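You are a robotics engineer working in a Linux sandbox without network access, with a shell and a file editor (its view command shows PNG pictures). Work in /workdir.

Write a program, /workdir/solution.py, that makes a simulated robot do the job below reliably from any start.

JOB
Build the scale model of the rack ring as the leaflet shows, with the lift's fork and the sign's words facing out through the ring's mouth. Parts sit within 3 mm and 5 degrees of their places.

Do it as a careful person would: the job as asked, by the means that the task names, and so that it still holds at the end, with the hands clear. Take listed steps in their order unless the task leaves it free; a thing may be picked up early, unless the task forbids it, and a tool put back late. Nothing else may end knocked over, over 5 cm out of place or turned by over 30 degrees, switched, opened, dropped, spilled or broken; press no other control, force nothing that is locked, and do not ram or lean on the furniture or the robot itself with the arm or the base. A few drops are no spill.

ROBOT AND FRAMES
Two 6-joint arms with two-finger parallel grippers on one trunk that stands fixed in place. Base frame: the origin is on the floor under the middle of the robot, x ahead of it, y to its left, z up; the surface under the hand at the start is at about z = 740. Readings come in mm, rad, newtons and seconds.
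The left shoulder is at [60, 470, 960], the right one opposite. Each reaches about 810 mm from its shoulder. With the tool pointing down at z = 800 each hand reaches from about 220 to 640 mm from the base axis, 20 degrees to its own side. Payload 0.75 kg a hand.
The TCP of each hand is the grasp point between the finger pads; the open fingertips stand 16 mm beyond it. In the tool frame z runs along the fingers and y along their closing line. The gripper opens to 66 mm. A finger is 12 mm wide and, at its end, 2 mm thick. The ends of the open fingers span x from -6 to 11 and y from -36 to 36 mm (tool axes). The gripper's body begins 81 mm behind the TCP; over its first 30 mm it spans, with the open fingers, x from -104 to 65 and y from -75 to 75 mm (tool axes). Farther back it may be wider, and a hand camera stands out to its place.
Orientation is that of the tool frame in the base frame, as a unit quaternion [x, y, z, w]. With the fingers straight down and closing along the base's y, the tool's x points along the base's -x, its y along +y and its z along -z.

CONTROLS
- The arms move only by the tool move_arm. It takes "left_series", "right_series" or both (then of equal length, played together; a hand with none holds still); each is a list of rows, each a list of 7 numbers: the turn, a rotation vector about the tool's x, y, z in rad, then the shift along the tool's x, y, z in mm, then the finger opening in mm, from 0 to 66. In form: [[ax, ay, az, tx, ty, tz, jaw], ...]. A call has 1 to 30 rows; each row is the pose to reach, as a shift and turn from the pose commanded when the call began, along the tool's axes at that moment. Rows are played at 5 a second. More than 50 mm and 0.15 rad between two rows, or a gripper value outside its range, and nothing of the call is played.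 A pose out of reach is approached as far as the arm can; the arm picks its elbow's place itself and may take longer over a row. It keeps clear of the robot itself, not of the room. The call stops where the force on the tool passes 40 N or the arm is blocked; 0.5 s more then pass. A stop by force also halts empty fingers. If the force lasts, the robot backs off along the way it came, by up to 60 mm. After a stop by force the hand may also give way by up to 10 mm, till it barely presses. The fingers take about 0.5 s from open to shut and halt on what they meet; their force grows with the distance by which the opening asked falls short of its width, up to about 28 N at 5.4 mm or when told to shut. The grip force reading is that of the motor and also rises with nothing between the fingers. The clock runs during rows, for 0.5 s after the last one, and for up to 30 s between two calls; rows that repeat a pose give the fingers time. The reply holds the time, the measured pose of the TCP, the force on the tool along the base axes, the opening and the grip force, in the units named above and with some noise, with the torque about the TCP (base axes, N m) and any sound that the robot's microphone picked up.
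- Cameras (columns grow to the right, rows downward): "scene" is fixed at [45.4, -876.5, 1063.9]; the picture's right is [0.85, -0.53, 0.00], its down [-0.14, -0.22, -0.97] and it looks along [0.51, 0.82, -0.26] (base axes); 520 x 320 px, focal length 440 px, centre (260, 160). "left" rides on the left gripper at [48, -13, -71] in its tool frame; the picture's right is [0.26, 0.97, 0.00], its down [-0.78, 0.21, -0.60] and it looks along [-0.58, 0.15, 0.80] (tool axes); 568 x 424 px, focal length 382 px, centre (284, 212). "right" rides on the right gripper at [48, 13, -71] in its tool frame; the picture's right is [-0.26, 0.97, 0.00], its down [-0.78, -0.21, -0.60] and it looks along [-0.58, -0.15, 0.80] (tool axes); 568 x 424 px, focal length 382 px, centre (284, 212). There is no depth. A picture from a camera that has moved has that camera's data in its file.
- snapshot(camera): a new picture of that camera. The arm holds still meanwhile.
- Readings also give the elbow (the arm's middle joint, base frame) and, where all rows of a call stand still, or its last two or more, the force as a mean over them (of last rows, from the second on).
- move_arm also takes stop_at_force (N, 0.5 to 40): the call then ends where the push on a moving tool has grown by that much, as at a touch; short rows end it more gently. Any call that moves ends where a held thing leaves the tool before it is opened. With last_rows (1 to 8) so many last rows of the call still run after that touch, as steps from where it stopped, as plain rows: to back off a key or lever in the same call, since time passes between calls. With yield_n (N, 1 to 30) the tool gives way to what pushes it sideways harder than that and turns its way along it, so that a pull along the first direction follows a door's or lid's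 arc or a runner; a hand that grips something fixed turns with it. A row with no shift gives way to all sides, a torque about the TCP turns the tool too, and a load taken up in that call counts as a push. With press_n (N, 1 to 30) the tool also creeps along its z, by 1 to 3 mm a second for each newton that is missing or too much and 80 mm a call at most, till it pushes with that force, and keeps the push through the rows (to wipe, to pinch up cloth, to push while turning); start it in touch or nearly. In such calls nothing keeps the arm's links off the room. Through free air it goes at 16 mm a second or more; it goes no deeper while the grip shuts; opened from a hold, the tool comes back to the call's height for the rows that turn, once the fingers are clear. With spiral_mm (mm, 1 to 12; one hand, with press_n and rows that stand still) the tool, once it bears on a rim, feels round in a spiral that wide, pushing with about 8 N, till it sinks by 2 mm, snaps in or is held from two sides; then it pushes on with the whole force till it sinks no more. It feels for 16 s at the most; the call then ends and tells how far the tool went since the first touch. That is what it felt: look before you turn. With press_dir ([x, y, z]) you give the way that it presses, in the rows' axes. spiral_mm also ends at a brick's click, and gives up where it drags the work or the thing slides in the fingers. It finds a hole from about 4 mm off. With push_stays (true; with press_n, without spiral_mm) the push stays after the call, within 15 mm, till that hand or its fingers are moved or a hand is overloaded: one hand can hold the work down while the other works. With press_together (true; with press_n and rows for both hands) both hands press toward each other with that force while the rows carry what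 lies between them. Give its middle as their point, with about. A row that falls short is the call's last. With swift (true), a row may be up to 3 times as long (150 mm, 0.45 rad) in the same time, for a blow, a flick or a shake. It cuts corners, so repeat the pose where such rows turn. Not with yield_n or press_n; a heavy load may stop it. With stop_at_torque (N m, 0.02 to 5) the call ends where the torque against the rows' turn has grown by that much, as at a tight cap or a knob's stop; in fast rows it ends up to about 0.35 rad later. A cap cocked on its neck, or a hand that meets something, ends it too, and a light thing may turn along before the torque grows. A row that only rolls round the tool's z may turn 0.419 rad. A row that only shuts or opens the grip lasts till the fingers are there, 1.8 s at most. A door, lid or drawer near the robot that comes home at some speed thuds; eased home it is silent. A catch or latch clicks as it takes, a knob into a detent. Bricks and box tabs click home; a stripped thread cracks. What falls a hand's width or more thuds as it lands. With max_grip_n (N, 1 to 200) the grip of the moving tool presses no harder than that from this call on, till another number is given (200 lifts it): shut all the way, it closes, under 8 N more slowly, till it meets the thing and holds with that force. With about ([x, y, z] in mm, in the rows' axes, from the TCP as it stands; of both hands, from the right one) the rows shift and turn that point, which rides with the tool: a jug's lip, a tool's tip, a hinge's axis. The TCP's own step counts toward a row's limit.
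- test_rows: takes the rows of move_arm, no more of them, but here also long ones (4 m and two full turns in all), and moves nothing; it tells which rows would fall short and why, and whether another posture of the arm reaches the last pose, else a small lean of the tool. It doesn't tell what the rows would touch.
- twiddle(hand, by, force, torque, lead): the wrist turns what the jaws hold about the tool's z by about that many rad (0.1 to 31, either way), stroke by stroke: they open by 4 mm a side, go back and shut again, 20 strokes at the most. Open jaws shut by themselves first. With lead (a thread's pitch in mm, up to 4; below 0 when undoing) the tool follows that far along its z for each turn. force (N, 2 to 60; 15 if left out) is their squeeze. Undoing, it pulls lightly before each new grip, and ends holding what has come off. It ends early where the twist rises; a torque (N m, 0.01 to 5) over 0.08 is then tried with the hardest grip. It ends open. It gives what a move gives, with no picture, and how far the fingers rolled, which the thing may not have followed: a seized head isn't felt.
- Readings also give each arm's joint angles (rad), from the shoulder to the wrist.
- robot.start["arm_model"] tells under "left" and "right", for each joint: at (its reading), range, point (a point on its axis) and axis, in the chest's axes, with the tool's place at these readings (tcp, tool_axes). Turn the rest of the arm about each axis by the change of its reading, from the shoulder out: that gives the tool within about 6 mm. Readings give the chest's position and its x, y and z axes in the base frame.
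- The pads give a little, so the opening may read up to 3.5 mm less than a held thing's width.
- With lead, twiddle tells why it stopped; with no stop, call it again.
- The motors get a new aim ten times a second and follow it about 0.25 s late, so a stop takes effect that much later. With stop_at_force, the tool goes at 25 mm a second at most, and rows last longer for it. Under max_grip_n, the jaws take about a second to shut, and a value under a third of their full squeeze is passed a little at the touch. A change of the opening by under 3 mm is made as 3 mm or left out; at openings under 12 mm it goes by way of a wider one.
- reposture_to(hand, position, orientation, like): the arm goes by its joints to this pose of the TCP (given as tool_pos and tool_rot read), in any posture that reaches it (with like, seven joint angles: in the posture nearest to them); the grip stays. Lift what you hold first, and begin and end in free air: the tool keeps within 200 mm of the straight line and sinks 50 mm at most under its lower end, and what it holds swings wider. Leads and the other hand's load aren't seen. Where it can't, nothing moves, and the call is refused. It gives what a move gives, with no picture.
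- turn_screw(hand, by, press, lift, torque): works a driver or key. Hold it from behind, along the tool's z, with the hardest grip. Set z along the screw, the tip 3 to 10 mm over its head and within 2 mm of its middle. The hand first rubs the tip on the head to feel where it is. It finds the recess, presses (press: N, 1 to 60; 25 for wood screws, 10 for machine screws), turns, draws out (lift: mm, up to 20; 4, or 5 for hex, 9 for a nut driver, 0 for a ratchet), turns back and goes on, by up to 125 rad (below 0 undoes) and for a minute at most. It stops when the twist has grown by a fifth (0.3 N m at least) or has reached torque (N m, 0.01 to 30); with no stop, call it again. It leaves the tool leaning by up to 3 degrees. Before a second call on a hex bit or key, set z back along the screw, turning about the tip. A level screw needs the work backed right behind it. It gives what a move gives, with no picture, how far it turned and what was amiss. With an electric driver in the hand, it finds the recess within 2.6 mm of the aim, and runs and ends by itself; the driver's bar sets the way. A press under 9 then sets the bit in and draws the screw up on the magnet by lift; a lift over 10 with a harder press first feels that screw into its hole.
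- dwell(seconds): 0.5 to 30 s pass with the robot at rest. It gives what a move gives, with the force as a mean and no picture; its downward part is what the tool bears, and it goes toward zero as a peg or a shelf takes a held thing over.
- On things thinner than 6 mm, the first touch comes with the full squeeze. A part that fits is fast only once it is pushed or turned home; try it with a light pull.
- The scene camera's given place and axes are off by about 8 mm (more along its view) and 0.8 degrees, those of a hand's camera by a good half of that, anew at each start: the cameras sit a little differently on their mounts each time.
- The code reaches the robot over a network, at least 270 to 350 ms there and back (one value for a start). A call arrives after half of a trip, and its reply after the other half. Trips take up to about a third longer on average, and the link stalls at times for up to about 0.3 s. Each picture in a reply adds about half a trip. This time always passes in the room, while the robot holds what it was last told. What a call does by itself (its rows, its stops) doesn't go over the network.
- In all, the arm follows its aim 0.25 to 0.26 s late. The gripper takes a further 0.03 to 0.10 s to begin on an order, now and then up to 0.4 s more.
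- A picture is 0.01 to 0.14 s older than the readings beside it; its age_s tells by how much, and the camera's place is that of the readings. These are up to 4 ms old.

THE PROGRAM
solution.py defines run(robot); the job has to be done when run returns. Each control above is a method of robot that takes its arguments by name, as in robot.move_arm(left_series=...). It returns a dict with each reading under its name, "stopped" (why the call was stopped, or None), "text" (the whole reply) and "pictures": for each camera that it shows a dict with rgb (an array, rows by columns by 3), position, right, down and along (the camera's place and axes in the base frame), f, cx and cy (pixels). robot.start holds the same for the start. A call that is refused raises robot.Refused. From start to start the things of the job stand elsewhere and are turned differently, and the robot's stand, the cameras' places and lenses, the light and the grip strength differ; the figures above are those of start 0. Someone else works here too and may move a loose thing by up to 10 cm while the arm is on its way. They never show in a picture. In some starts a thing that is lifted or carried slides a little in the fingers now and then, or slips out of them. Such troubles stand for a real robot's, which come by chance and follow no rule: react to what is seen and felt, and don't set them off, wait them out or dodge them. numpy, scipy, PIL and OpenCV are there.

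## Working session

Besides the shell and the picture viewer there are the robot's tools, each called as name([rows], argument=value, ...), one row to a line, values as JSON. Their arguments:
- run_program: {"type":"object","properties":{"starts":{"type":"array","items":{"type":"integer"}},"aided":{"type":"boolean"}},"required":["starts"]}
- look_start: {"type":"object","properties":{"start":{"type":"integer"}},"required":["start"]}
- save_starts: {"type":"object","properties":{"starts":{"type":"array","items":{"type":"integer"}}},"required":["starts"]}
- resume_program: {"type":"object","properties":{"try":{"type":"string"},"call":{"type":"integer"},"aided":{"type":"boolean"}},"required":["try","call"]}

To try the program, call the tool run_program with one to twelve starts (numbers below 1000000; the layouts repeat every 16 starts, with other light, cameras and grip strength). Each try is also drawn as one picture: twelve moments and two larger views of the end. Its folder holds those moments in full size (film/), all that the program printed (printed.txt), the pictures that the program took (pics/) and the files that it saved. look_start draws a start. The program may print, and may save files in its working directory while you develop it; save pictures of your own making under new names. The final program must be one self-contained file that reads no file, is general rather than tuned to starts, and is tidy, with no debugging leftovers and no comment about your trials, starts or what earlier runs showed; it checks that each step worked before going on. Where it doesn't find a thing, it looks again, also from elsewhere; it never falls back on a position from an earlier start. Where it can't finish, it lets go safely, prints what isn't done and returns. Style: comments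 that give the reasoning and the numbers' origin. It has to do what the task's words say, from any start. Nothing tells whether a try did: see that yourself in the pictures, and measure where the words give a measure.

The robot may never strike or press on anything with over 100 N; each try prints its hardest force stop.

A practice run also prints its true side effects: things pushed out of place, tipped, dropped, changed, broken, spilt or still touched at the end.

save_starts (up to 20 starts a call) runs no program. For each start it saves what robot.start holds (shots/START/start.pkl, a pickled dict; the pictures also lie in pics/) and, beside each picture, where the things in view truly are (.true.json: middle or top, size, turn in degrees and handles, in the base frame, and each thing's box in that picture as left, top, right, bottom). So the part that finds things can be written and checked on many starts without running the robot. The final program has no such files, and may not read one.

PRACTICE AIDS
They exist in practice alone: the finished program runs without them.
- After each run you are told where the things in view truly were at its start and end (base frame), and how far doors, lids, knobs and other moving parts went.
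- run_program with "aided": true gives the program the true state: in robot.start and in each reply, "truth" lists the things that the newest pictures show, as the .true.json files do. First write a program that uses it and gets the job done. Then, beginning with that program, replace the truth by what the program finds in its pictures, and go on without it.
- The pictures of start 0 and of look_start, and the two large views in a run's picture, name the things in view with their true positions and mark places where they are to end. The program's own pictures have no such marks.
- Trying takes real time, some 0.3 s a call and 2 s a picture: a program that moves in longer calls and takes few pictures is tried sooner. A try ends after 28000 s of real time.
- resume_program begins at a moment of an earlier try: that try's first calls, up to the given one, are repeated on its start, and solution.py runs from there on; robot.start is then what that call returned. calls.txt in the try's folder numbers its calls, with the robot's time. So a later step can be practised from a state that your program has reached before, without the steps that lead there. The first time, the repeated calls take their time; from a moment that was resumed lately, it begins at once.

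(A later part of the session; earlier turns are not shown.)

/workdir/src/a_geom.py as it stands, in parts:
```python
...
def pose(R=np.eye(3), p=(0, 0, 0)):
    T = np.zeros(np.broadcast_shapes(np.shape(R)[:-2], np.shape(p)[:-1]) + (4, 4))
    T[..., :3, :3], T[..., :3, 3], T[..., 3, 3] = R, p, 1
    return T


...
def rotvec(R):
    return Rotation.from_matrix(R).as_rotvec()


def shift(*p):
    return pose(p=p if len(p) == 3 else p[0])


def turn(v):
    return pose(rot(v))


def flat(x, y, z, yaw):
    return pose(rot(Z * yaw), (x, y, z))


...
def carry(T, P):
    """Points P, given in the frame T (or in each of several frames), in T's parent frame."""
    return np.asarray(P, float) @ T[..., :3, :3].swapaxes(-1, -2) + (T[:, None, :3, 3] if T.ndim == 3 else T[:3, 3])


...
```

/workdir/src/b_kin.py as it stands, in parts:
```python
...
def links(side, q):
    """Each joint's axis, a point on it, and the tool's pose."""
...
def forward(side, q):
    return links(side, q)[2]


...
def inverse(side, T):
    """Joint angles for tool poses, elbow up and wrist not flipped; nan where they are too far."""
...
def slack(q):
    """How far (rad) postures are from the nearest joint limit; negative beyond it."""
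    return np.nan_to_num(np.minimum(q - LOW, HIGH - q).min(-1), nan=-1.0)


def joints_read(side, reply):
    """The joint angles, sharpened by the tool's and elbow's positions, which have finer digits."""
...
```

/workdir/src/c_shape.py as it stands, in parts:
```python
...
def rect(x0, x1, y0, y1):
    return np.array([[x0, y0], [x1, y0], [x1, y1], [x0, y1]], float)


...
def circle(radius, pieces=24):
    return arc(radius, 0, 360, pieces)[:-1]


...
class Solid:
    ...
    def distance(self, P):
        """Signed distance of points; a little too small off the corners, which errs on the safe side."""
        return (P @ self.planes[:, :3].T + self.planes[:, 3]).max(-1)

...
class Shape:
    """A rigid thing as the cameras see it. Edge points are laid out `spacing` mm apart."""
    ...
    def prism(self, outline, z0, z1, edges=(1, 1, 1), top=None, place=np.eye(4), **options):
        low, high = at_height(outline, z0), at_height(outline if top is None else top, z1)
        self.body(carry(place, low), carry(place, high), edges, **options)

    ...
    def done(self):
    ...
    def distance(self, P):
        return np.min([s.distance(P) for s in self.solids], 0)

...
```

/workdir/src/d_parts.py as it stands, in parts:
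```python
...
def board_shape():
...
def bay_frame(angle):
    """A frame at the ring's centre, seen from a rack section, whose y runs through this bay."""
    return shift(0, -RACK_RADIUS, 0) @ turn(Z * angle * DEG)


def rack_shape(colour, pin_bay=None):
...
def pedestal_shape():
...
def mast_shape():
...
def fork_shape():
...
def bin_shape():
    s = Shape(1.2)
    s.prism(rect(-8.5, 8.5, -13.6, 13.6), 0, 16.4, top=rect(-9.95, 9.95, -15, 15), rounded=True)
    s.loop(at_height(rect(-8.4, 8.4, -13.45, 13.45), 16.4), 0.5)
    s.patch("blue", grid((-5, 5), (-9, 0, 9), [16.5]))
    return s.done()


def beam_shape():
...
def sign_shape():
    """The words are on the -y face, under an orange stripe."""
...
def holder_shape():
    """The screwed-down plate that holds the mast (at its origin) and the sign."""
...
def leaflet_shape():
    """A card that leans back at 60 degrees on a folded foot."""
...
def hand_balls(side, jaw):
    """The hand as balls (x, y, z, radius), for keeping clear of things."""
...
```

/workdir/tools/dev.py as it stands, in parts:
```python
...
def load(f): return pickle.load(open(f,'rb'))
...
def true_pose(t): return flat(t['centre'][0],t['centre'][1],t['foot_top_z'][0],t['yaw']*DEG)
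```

View /workdir/view/a.png

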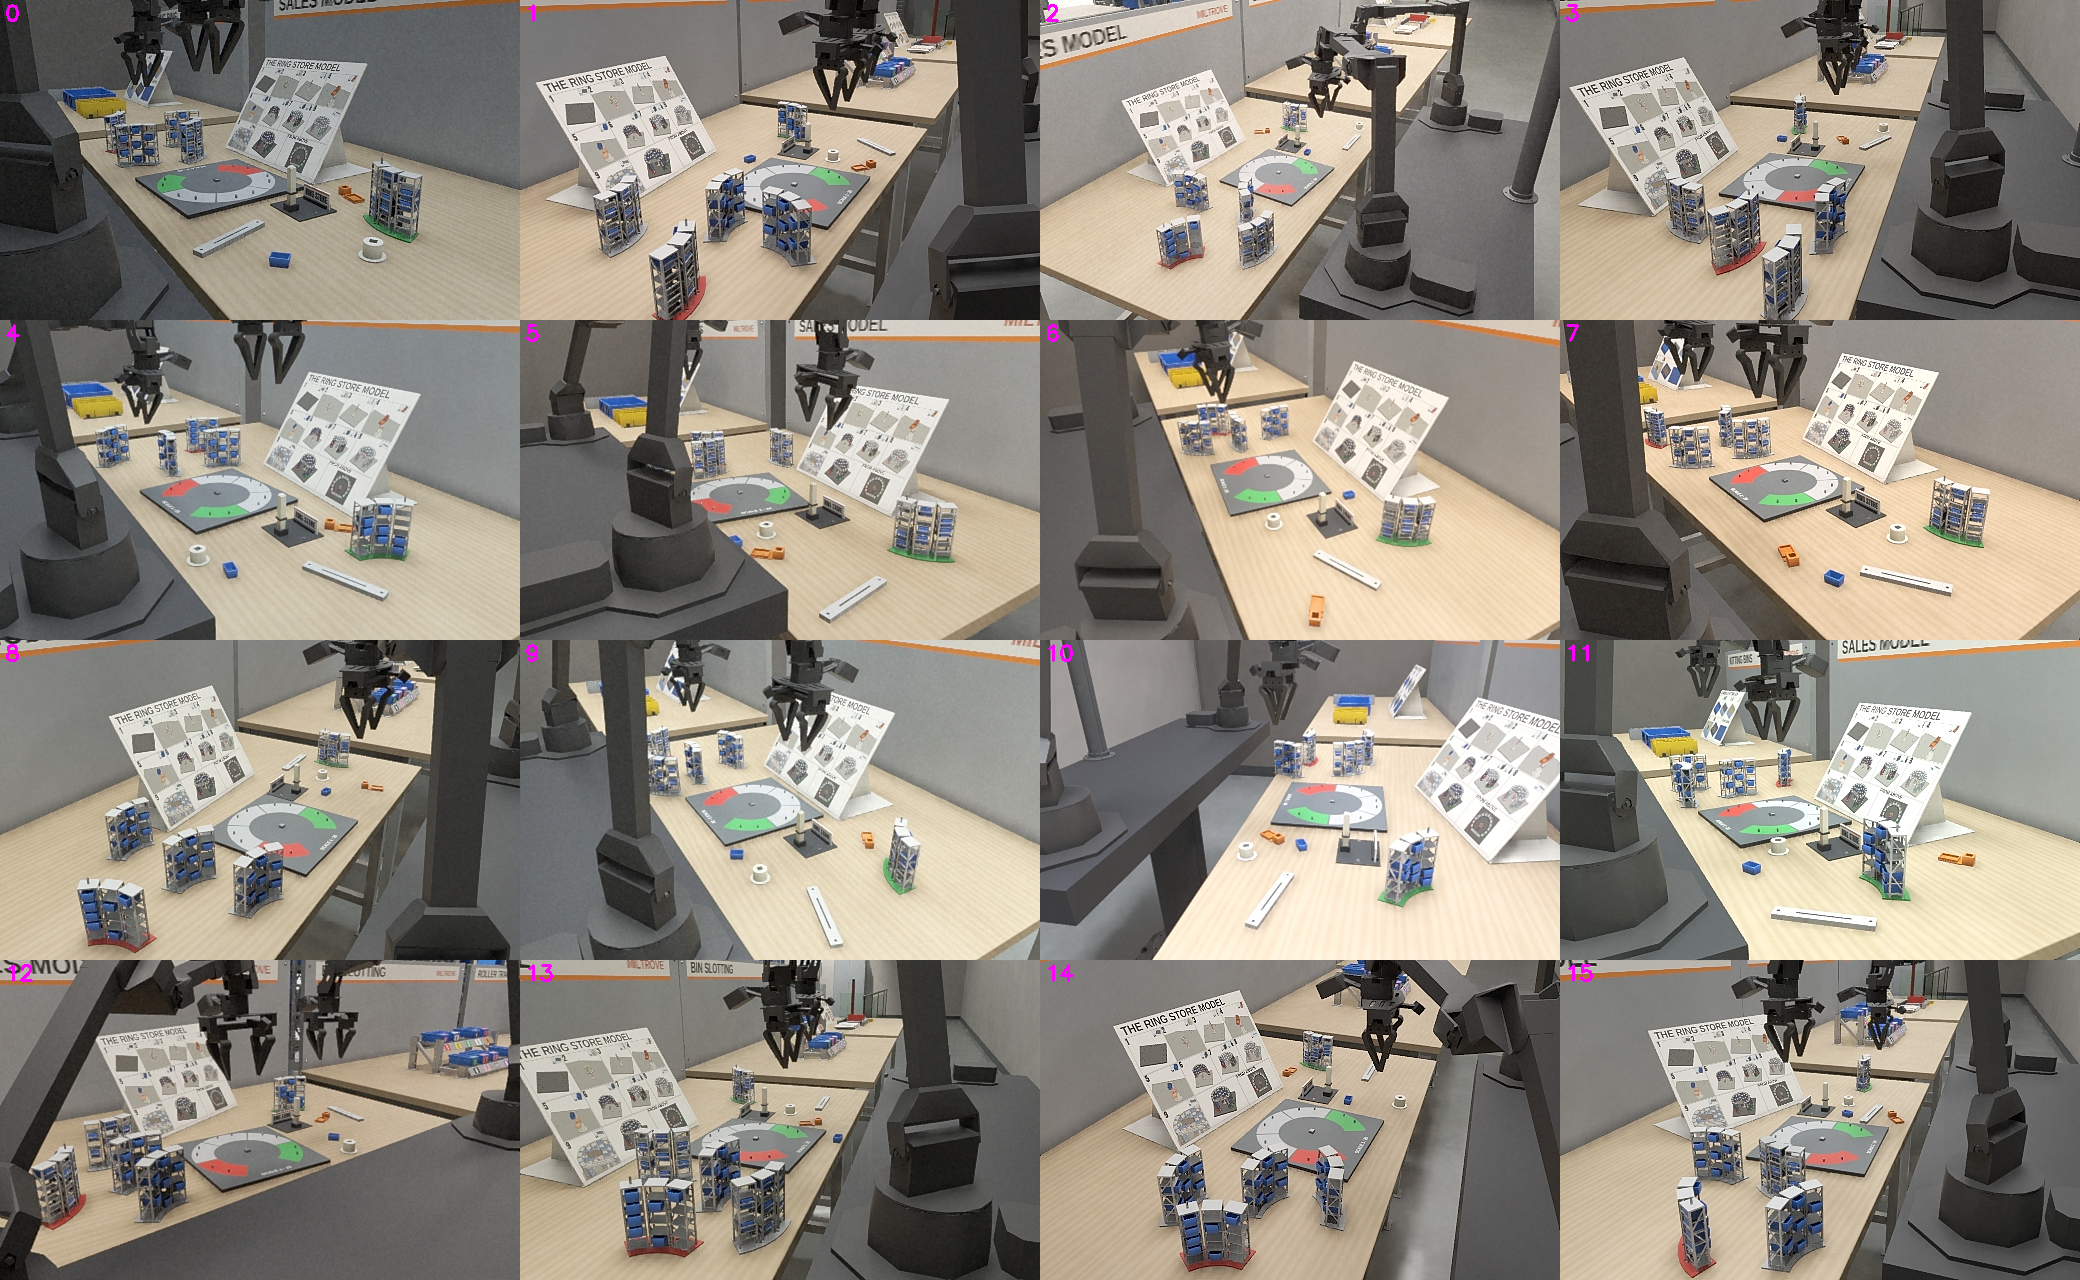

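```bash
cd /workdir; cat > src/g_world.py <<'E'
# ======================================================================================
# The things on the table, their places in the model, and how they may be held
# ======================================================================================

class Thing:
    """turns: how many yaws look alike. holds: (point, closing direction, width, drawback) in its frame.

    entry: offsets from its seat, in its own frame; the last one is where it is lined up."""

    def __init__(self, name, shape, turns=1, holds=(), entry=(), sink=0.0):
        self.name, self.shape, self.turns, self.holds = name, shape, turns, holds
        self.entry, self.sink = np.array(entry, float), sink  # sink: how far it slides onto its partner
        self.T = None  # where it is taken to be; None while that isn't known
        self.seat = None  # its pose on the board, once it is built in
        dots = np.vstack([shape.corners, shape.P])
        self.dots = dots[np.unique(np.round(dots / 7), axis=0, return_index=True)[1]]

    def alike(self, T):
        return [T @ turn(Z * 2 * np.pi * k / self.turns) for k in range(self.turns)]


def make_things():
    def rack(name, colour, pin_bay=None):
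        holds = [(carry(bay_frame(a), [0, PIN_RADIUS, RACK_HEIGHT - 8]), bay_frame(a)[:3, 1], BAY_OUT - BAY_IN,
                  abs(a) / 20) for a in BAYS]
        return Thing(name, rack_shape(colour, pin_bay), 1, holds, [(0, 22, 40), (0, 22, 13), (0, 0, 11)], 8)

    round_holds = [((0, 0, 17), rot(Z * a * DEG) @ X, 30, 0) for a in range(0, 180, 10)]
    things = [
        Thing("board", board_shape()),
        Thing("leaflet", leaflet_shape()),
        Thing("holder", holder_shape()),
        Thing("pedestal", pedestal_shape(), 4, round_holds, [(0, 0, 35), (0, 0, 10)], 7),
        Thing("mast", mast_shape(), 4, [((0, 0, 70), axis, 12, 0) for axis in (X, Y)],
              [(0, 0, 45), (0, 0, SOCKET_DEPTH + 3)], SOCKET_DEPTH),
        Thing("fork", fork_shape(), 1, [((0, SLEEVE_AT, 10), X, 20, 0), ((0, SLEEVE_AT, 12), Y, 20, 0.5)],
              [(0, 0, 78), (0, 0, 53)], 50),
        Thing("bin", bin_shape(), 2, [((0, 0, 11), X, 19, 0)], [(0, 0, 35), (0, 0, 8)], 4.5),
        *(rack(f"plain rack section {k}", "pale") for k in (1, 2, 3)),
        rack("red-footed rack section", "red", 20),
        rack("green-footed rack section", "green", -20),
        Thing("tie beam", beam_shape(), 2, [((x, 0, 6), Y, 22, abs(x) / 50) for x in (0, -25, 25, -50, 50)],
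              [(0, 0, 40), (0, 0, 15)], 12),
        Thing("sign", sign_shape(), 1, [((x, 0, 21), Y, 3, abs(x) / 25) for x in (0, -25, 25)],
              [(0, 0, 35), (0, 0, SLOT_DEPTH + 3)], SLOT_DEPTH)]
    return {thing.name: thing for thing in things}


def seat_of(name):
    """The place on the board of a part, or of the rack section on the field of that name."""
    mast = DECK + 26 - SOCKET_DEPTH
    across = PIN_RADIUS * np.sin(-50 * DEG)  # the top pins stand 50 degrees round from the board's x
    if name in FIELDS:
        return flat(0, 0, DECK, (FIELDS[name] - 90) * DEG) @ shift(0, RACK_RADIUS, 0)
    return shift({"pedestal": (0, 0, DECK), "mast": (0, 0, mast), "fork": (0, -SLEEVE_AT, mast + COLLAR_TOP),
                  "bin": (0, TRAY_AT - SLEEVE_AT, mast + COLLAR_TOP + TRAY_FLOOR),
                  "tie beam": (0, across, DECK + RACK_HEIGHT),
                  "sign": (0, across, DECK + RACK_HEIGHT + 9 - SLOT_DEPTH)}[name])


def grasps_of(thing):
    """Tool poses in the thing's frame, leaning about the closing line; with widths and drawbacks."""
    poses, widths, drawbacks = [], [], []
    for point, closing, width, drawback in thing.holds:
        for y in (closing, -closing):
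            for lean in np.arange(-75, 76, 5) * DEG:
                poses.append(pose(np.c_[np.cross(y, -Z), y, -Z] @ rot(Y * lean), point) @ shift(-PINCH))
                widths.append(width)
                drawbacks.append(drawback + (lean / (40 * DEG)) ** 2)
    return np.array(poses), np.array(widths), np.array(drawbacks)


def stand_shape():
    """The robot's own slab and the columns under its shoulders."""
    s = Shape(1e3)
    s.prism(rect(-500, 172, -620, 620), 770, 835)
    for at in SHOULDER.values():
        s.prism(circle(75, 8) + at[:2], 835, 920)
    return s.done()


STAND = stand_shape()
FAR = 60.0  # gaps wider than this are all alike


def arm_balls(side, Q, jaw):
    """Centres and radii of the balls that stand for an arm and its hand, in each of the postures."""
    _, points, T = links(side, Q)
    hand = hand_balls(side, jaw)
    shoulder, elbow, wrist = (points[:, k, None] for k in (1, 2, 3))
    u = np.linspace(0, 1, 7)[:-1, None]
    limbs = np.concatenate([elbow + u * (wrist - elbow), elbow + u[1:4] * (shoulder - elbow)], 1)
    return np.concatenate([carry(T, hand[:, :3]), limbs], 1), np.r_[hand[:, 3], [42] * 9], T


def gaps_to(shape, T, centres, radii):
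    """Per posture, the least gap between its balls and a shape that stands at T."""
    local = carry(inv(T), centres)
    low, high = shape.corners.min(0), shape.corners.max(0)
    near = np.maximum(low - local, local - high).max(-1) - radii < FAR
    gaps = np.full(near.shape, FAR)
    if near.any():
        gaps[near] = shape.distance(local[near]) - np.broadcast_to(radii, near.shape)[near]
    return np.minimum(gaps.min(-1), FAR)


def clearance(side, Q, jaw, things, load=None, other=None):
    """Per posture, the least gap (mm) to the table, the stand, the things and the other arm's balls.

    load is a held thing's points in the tool's frame."""
    centres, radii, T = arm_balls(side, np.atleast_2d(Q), jaw)
    if load is not None:
        centres, radii = np.concatenate([centres, carry(T, load)], 1), np.r_[radii, np.zeros(len(load))]
    gaps = np.minimum((centres[..., 2] - radii).min(1) - TABLE, gaps_to(STAND, np.eye(4), centres, radii + 10))
    for thing in things:
        gaps = np.minimum(gaps, gaps_to(thing.shape, thing.T, centres, radii))
    if other is not None:
        for size in np.unique(other[1]):
            apart = cKDTree(other[0][other[1] == size]).query(centres, distance_upper_bound=size + 42 + FAR)[0]
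            gaps = np.minimum(gaps, (apart - radii).min(1) - size)
    return gaps


E
cat > tools/layout.py <<'E'
import json
NAMES={'model board':'board','leaflet':'leaflet','model pedestal':'pedestal','model lift mast':'mast','model lift fork':'fork','model bin':'bin','red footed rack section':'red-footed rack section','green footed rack section':'green-footed rack section','model tie beam':'tie beam','model sign':'sign'}
def truth_of(s):
    th={}
    for f in glob.glob(f'/workdir/shots/{s}/pics/*.true.json'):
        for t in json.load(open(f))['things']: th[(t['name'],tuple(t['centre']))]=t
    return list(th.values())
def layout(s,W=None):
    W=W or make_things(); k=0
    for t in sorted(truth_of(s),key=lambda t:t['centre']):
        if t['name']=='rack section': k+=1; W[f'plain rack section {k}'].T=true_pose(t)
        else: W[NAMES[t['name']]].T=true_pose(t)
    W['holder'].T=W['mast'].T@shift(0,0,-4)
    if W['leaflet'].T is None: b=W['board'].T; W['leaflet'].T=flat(b[0,3]+275,b[1,3],TABLE,-90*DEG)
    return W
E
cat > tools/feas.py <<'E'
exec(open('/workdir/tools/dev.py').read()); exec(open('/workdir/tools/layout.py').read())
def ok(side,th,T,G,wd,offs,extra,W,need):
    good=np.ones(len(G),bool); cl=np.full(len(G),FAR)
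    Q=[inverse(side,T@shift(o)@G) for o in offs]
    for q in Q: good&=slack(q)>0
    others=[t for t in W.values() if t is not th]
    keep=th.T; th.T=T
    for w in np.unique(wd):
        i=np.flatnonzero(good&(wd==w))
        if len(i): cl[i]=np.minimum(clearance(side,Q[-1][i],w+extra,others),clearance(side,Q[-1][i],w+extra,[th])+3)
    th.T=keep
    return good&(cl>need)
for s in range(16):
    W=layout(s); B=W['board'].T; out=[]
    def options(th,seat):
        G,wd,dr=grasps_of(th); best=[]; any_place={}
        for side in SHOULDER:
            p=ok(side,th,th.T,G,wd,[(0,0,40),(0,0,0)],10,W,0.5)
            for S in th.alike(B@seat_of(seat)):
                r=ok(side,th,S,G,wd,list(th.entry)+[(0,0,0)],6,W,0.5)
                if r.any(): any_place[side]=min(any_place.get(side,9),dr[r].min())
                if (p&r).any(): k=np.flatnonzero(p&r); k=k[dr[k].argmin()]; best.append((dr[k],side,np.degrees(np.arccos(-G[k][2,2]))))
        return (min(best) if best else None),any_place
    def do(th,seat):
        b,a=options(th,seat); out.append(f"{seat}:"+(f"{b[1][0]}{b[2]:.0f}/{b[0]:.1f}" if b else 'X')+'['+' '.join(f'{k[0]}{v:.1f}' for k,v in a.items())+']'); th.T=B@seat_of(seat)
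    for n in ('pedestal','mast','fork','bin'): do(W[n],n)
    left=[W[f'plain rack section {k}'] for k in (1,2,3)]
    for f in ('back','right','left'):
        o=[options(t,f)[0] for t in left]; k=int(np.argmin([x[0] if x else 99 for x in o])); do(left.pop(k),f)
    do(W['red-footed rack section'],'red'); do(W['green-footed rack section'],'green'); do(W['tie beam'],'tie beam'); do(W['sign'],'sign')
    print(s,' '.join(out))
E
time python tools/feas.py
```

```text
0 pedestal:r5/0.0[l0.1 r0.0] mast:r10/0.1[l0.1 r0.1] fork:X[l0.1 r0.1] bin:r15/0.1[l0.0 r0.1] back:X[] right:X[] left:X[] red:X[] green:X[] tie beam:r25/1.4[l0.0 r1.0] sign:r40/1.0[l0.0 r1.0]
1 pedestal:r5/0.0[l0.4 r0.0] mast:r10/0.1[l0.6 r0.1] fork:r10/0.1[l1.0 r0.1] bin:X[l0.4 r0.0] back:X[] right:X[] left:X[] red:X[] green:X[] tie beam:r0/0.0[l0.1 r0.0] sign:r0/0.0[l0.1 r0.0]
2 pedestal:r35/0.8[l0.1 r0.8] mast:r40/1.0[l0.1 r1.0] fork:X[l0.1 r1.5] bin:X[l0.0] back:X[] right:X[] left:X[] red:X[] green:X[] tie beam:r25/0.4[l0.0 r0.4] sign:r30/1.6[l0.0 r0.4]
3 pedestal:r30/0.6[l0.0 r0.6] mast:r30/0.6[l0.0 r0.6] fork:r35/1.3[l0.0 r1.3] bin:X[l0.0] back:X[] right:X[] left:X[] red:X[] green:X[] tie beam:r20/0.2[l0.0 r0.2] sign:r20/0.2[l0.0 r0.2]
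4 pedestal:r0/0.0[l0.4 r0.0] mast:r0/0.0[l0.6 r0.0] fork:r0/0.0[l1.1 r0.0] bin:r0/0.0[r0.0] back:X[] right:X[] left:X[] red:X[] green:X[] tie beam:r0/0.0[l0.2 r0.0] sign:r0/0.0[l0.2 r0.0]
5 pedestal:r0/0.0[l0.1 r0.0] mast:r0/0.0[l0.1 r0.0] fork:r0/0.0[l0.1 r0.0] bin:X[l0.4 r0.0] back:X[] right:X[] left:X[] red:X[] green:X[] tie beam:r0/0.0[l2.6 r0.0] sign:r0/0.0[l2.9 r0.0]
6 pedestal:r5/0.0[l0.0 r0.0] mast:r10/0.1[l0.0 r0.1] fork:r15/0.1[l0.0 r0.1] bin:r10/0.1[l0.0 r0.0] back:X[] right:X[] left:X[] red:X[] green:X[] tie beam:r0/0.0[l0.0 r0.0] sign:r0/0.0[l0.0 r0.0]
7 pedestal:r40/1.0[l0.2 r1.0] mast:r60/2.2[l0.4 r2.2] fork:X[l0.4] bin:X[l0.1] back:X[] right:X[] left:X[] red:X[] green:X[] tie beam:r25/0.4[l0.0 r0.4] sign:r30/1.6[l0.1 r0.4]
8 pedestal:r10/0.1[l0.2 r0.1] mast:r15/0.1[l0.4 r0.1] fork:r15/0.6[l0.6 r0.2] bin:r5/0.0[l0.1 r0.0] back:X[] right:X[] left:X[] red:X[] green:X[] tie beam:X[l0.1 r0.0] sign:r20/0.2[l0.1 r0.0]
9 pedestal:r5/0.0[l0.1 r0.0] mast:r5/0.0[l0.1 r0.0] fork:r10/0.1[l0.1 r0.1] bin:r0/0.0[l0.0 r0.0] back:X[] right:X[] left:X[] red:X[] green:X[] tie beam:r0/0.0[l0.0 r0.0] sign:r0/0.0[l0.0 r0.0]
10 pedestal:r10/0.1[l0.6 r0.1] mast:r15/0.1[l1.0 r0.1] fork:r15/0.1[l1.8 r0.1] bin:r0/0.0[l1.0 r0.0] back:X[] right:X[] left:X[] red:X[] green:X[] tie beam:r0/0.0[l0.2 r0.0] sign:r0/0.0[l0.2 r0.0]
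11 pedestal:r5/0.0[l0.0 r0.0] mast:r10/0.1[l0.0 r0.1] fork:r15/0.1[l0.1 r0.1] bin:r0/0.0[l0.0 r0.0] back:X[] right:X[] left:X[] red:X[] green:X[] tie beam:r0/0.0[l0.0 r0.0] sign:r0/0.0[l0.0 r0.0]
12 pedestal:r0/0.0[l1.0 r0.0] mast:r0/0.0[r0.0] fork:r0/0.0[r0.0] bin:r0/0.0[r0.0] back:X[] right:X[] left:X[] red:X[] green:X[] tie beam:r0/0.0[l0.6 r0.0] sign:r0/0.0[l0.6 r0.0]
13 pedestal:r5/0.0[l0.1 r0.0] mast:r5/0.0[l0.1 r0.0] fork:r10/0.1[l0.2 r0.1] bin:r0/0.0[l0.0 r0.0] back:X[] right:X[] left:X[] red:X[] green:X[] tie beam:r0/0.0[l0.0 r0.0] sign:r0/0.0[l0.0 r0.0]
14 pedestal:r0/0.0[r0.0] mast:r5/0.0[r0.0] fork:X[r0.0] bin:r0/0.0[r0.0] back:X[] right:X[] left:X[] red:X[] green:X[] tie beam:r0/0.0[l1.0 r0.0] sign:r0/0.0[l1.0 r0.0]
15 pedestal:r30/0.6[l0.0 r0.6] mast:r35/0.8[l0.0 r0.8] fork:l30/0.6[l0.0 r1.3] bin:X[l0.0] back:X[] right:X[] left:X[] red:X[] green:X[] tie beam:r20/0.2[l0.0 r0.2] sign:r20/0.2[l0.0 r0.2]
real	0m45.214s
user	0m59.161s
sys	0m0.513s
```

```bash
cd /workdir; sed -i 's/\[0, PIN_RADIUS, RACK_HEIGHT - 8\]), bay_frame(a)\[:3, 1\], BAY_OUT - BAY_IN,/[0, PIN_RADIUS - 4, RACK_HEIGHT - 8]), bay_frame(a)[:3, 1], BAY_OUT - BAY_IN + 8,/' src/g_world.py; time python tools/feas.py | sed 's/pedestal.*back:/back:/; s/tie beam.*//'
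```

```text
0 back:l55/2.9[l2.9 r0.0] right:l5/1.0[l0.1 r0.0] left:X[r0.2] red:l20/0.2[l0.2] green:r5/0.0[l0.0 r0.0] 
1 back:l50/2.6[l2.3 r1.6] right:X[r0.0] left:X[l0.1] red:l0/0.0[l0.0 r0.2] green:r10/0.1[l1.3 r0.0] 
2 back:l50/2.6[l2.6 r2.9] right:X[r0.2] left:X[l0.1] red:l0/0.0[l0.0 r2.0] green:r15/1.1[l0.2 r0.1] 
3 back:l20/0.2[l0.2 r2.3] right:l30/1.6[l1.6 r0.1] left:l0/0.0[l0.0] red:l0/0.0[l0.0 r2.0] green:r0/0.0[l0.0 r0.0] 
4 back:r45/1.3[l1.8 r0.6] right:X[r0.0] left:l10/0.1[l0.1 r1.6] red:l0/0.0[l0.0 r0.0] green:r0/0.0[l2.0 r0.0] 
5 back:l0/0.0[l0.0 r0.8] right:l25/0.4[l0.4 r0.8] left:l35/1.8[l0.0 r0.0] red:l10/0.1[l0.1 r0.0] green:r0/0.0[r0.0] 
6 back:l35/0.8[l0.8 r1.0] right:X[r0.0] left:l0/0.0[l0.0] red:l0/0.0[l0.0 r0.8] green:r0/0.0[l0.1 r0.0] 
7 back:X[l3.2] right:X[r0.6] left:X[l0.2] red:l0/0.0[l0.0 r2.0] green:r35/1.8[l0.6 r0.2] 
8 back:l45/2.3[l2.3 r1.8] right:X[r0.0] left:X[l0.1] red:l0/0.0[l0.0 r0.6] green:r0/0.0[l0.8 r0.0] 
9 back:l30/1.6[l1.6 r1.3] right:X[r0.0] left:l5/0.0[l0.0] red:l0/0.0[l0.0 r0.4] green:r0/0.0[l0.6 r0.0] 
10 back:X[r1.8] right:X[r0.1] left:l25/0.4[l0.4] red:l0/0.0[l0.0 r0.4] green:r15/0.1[l1.8 r0.0] 
11 back:l40/1.0[l1.0 r1.6] right:X[r0.0] left:l0/0.0[l0.0] red:l0/0.0[l0.0 r0.4] green:r0/0.0[l0.6 r0.0] 
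12 back:r35/1.8[r0.6] right:r50/2.6[r0.0] left:X[l0.6] red:l35/0.8[l0.8 r0.1] green:r25/1.4[l2.0 r0.0] 
13 back:l35/1.8[l1.8 r1.0] right:X[r0.0] left:l10/0.1[l0.1] red:l0/0.0[l0.0 r0.6] green:r5/0.0[l0.6 r0.0] 
14 back:r50/2.6[r1.6] right:X[r0.0] left:l30/1.6[l1.0] red:l35/1.8[l1.8 r0.1] green:r10/0.1[l2.6 r0.0] 
15 back:l20/0.2[l0.2 r2.3] right:l35/1.8[l1.8 r0.1] left:l0/0.0[l0.0] red:l0/0.0[l0.0 r2.0] green:r0/0.0[l0.0 r0.0] 
real	0m48.793s
user	1m2.874s
sys	0m0.467s
```

```bash
cd /workdir; cat > tools/x_fric.py <<'E'
import pickle
def run(robot):
    LOG=[]; cmd={}
    def repo(side,q):
        T=forward(side,q); r=robot.reposture_to(hand=side,position=T[:3,3].tolist(),orientation=Rotation.from_matrix(T[:3,:3]).as_quat().tolist(),like=[q[0],q[1],0.0,*q[2:]]); cmd[side]=q; return r
    def rows(side,Q):
        M=inv(forward(side,cmd[side]))@forward(side,Q); return [[*map(float,rotvec(m[:3,:3])),*map(float,m[:3,3]),66.0] for m in M]
    def play(tag,D):
        D=np.atleast_2d(D); r=robot.move_arm(**{s+'_series':rows(s,q0[s]+D) for s in q0})
        for s in q0: cmd[s]=q0[s]+D[-1]
        LOG.append(dict(tag=tag,D=D,clock=r['clock'],**{s:joints_read(s,r)-q0[s] for s in q0},**{s+'F':r[s+'_contact_force'] for s in q0})); return r
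    down=pose(np.diag([-1.,1,-1]))
    q0={'left':inverse('left',shift(450,120,930)@turn(np.array([-0.3,-0.3,0]))@down),'right':inverse('right',shift(380,-330,930)@down)}
    for s in q0: r=repo(s,q0[s]); print(r['text'][:200])
    one=np.ones(6)*1e-3
    for a,b in ((0,60),(60,0),(0,-60),(-60,0)):
        play('ramp',np.linspace(a,b,6)[1:,None]*one)
        for k in range(5): play('hold',b*one)
    for v in list(range(0,-60,-3))+list(range(-60,1,3)): play('stair',v*one)
    for start in (60,-60):
      for half,n in ((1,28),(2,28),(1,12)):
        play('ramp',np.linspace(0,start,6)[1:,None]*one); play('ramp',np.linspace(start,0,6)[1:,None]*one)
        k=np.arange(n); amp=(1-k/n)*np.where((k//half)%2,1,-1)*np.sign(start)
        play(f'dither{half}_{n}',np.r_[amp,0][:,None]*np.array([14,24,24,14,14,18])*1e-3); play('hold',0*one)
    pickle.dump((q0,LOG),open('fric.pkl','wb'))
    # where does the robot refuse to go?
    def probe(side,T):
        M=inv(forward(side,cmd[side]))@T
        return robot.test_rows(**{side+'_series':[[*map(float,rotvec(M[:3,:3])),*map(float,M[:3,3]),66.0]]})['text']
    for p in ((200,-250,800),(150,-250,900),(120,-200,870),(120,-470,900),(290,30,890),(700,-470,900),(450,100,930),(300,-700,800)):
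        print(p,probe('right',shift(p)@down))
    T=forward('right',cmd['right'])
    r=robot.move_arm(right_series=[[0,0,0,-45.0*k,0,0,66] for k in range(1,9)]); print(r['stopped'],'|',r['text'])
E
cat > tools/mk.sh <<'E'
#!/bin/bash
# builds solution.py from the sources, plus any extra files given
cd /workdir; cat src/*.py "$@" > solution.py; python -c "import ast;ast.parse(open('/workdir/solution.py').read())"
E
chmod +x tools/mk.sh; tools/mk.sh tools/x_fric.py
```

```text
(no output)
```

run_program(starts=[6], aided=true)

```text
start 6: the program crashed; ended at 81 s after 70 calls; force stops 0; side effects: none; picture: runs/007_start6/film.png
truly, at the start (base frame, mm): model board middle [416.0, 24.0, 750.0], turned -94.0 degrees; red footed rack section middle [365.0, 425.0, 800.0], turned -22.0 degrees; rack section middle [275.0, 298.0, 794.0], turned 146.0 degrees; rack section middle [412.0, 287.0, 794.0], turned 90.0 degrees; rack section middle [559.0, 307.0, 794.0], turned 8.0 degrees; green footed rack section middle [600.0, -355.0, 800.0], turned 149.0 degrees; model pedestal middle [354.0, -180.0, 753.0], turned -91.0 degrees; model lift mast middle [457.0, -230.0, 788.0], turned -90.0 degrees; model lift fork middle [328.0, -447.0, 749.0], turned 146.0 degrees; model bin middle [580.0, -157.0, 748.0], turned 84.0 degrees; model tie beam middle [430.0, -383.0, 744.0], turned 116.0 degrees; model sign middle [519.0, -230.0, 760.0], turned -90.0 degrees
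truly, at the end (base frame, mm): model board middle [416.0, 24.0, 750.0], turned -94.0 degrees; red footed rack section middle [365.0, 425.0, 800.0], turned -22.0 degrees; rack section middle [275.0, 298.0, 794.0], turned 146.0 degrees; rack section middle [412.0, 287.0, 794.0], turned 90.0 degrees; rack section middle [559.0, 307.0, 794.0], turned 8.0 degrees; green footed rack section middle [600.0, -355.0, 800.0], turned 149.0 degrees; model pedestal middle [354.0, -180.0, 753.0], turned -91.0 degrees; model lift mast middle [457.0, -230.0, 788.0], turned -90.0 degrees; model lift fork middle [328.0, -447.0, 749.0], turned 146.0 degrees; model bin middle [580.0, -157.0, 748.0], turned 84.0 degrees; model tie beam middle [430.0, -383.0, 744.0], turned 116.0 degrees; model sign middle [519.0, -230.0, 760.0], turned -90.0 degrees; leaflet middle [744.0, -16.0, 873.0], turned -91.0 degrees
clock: 1.8
left_tool_pos: [447.4, 119.5, 924.9]
left_tool_rot: [-0.001, 0.98, -0.143, 0.142]
left_contact_force: [0.2, -0.2, 1.8]
left_ft_torque: [0.04, 0.03, 0.05]
left_width: 66.0
left_finger_force:
clock: 3.7
left_tool_pos: [447.4, 119.6, 924.4]
left_tool_rot: [-0.001, 0.98, -0.143, 0.142]
left_contact_force: [-0.2, -0.3, 1.5]
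left_ft_torque: [0.03, 0.01, 0.01]
left_width: 66.0
left_finger_force
Traceback (most recent call last):
  File "solution.py", line 879, in run
    play(f'dither{half}_{n}',np.r_[amp,0][:,None]*np.array([14,24,24,14,14,18])*1e-3); play('hold',0*one)
    ~~~~^^^^^^^^^^^^^^^^^^^^^^^^^^^^^^^^^^^^^^^^^^^^^^^^^^^^^^^^^^^^^^^^^^^^^^^^^^^^^
  File "solution.py", line 864, in play
    D=np.atleast_2d(D); r=robot.move_arm(**{s+'_series':rows(s,q0[s]+D) for s in q0})
                          ~~~~~~~~~~~~~~^^^^^^^^^^^^^^^^^^^^^^^^^^^^^^^^^^^^^^^^^^^^^
Refused: row 2 steps farther than a row can; nothing moved
```

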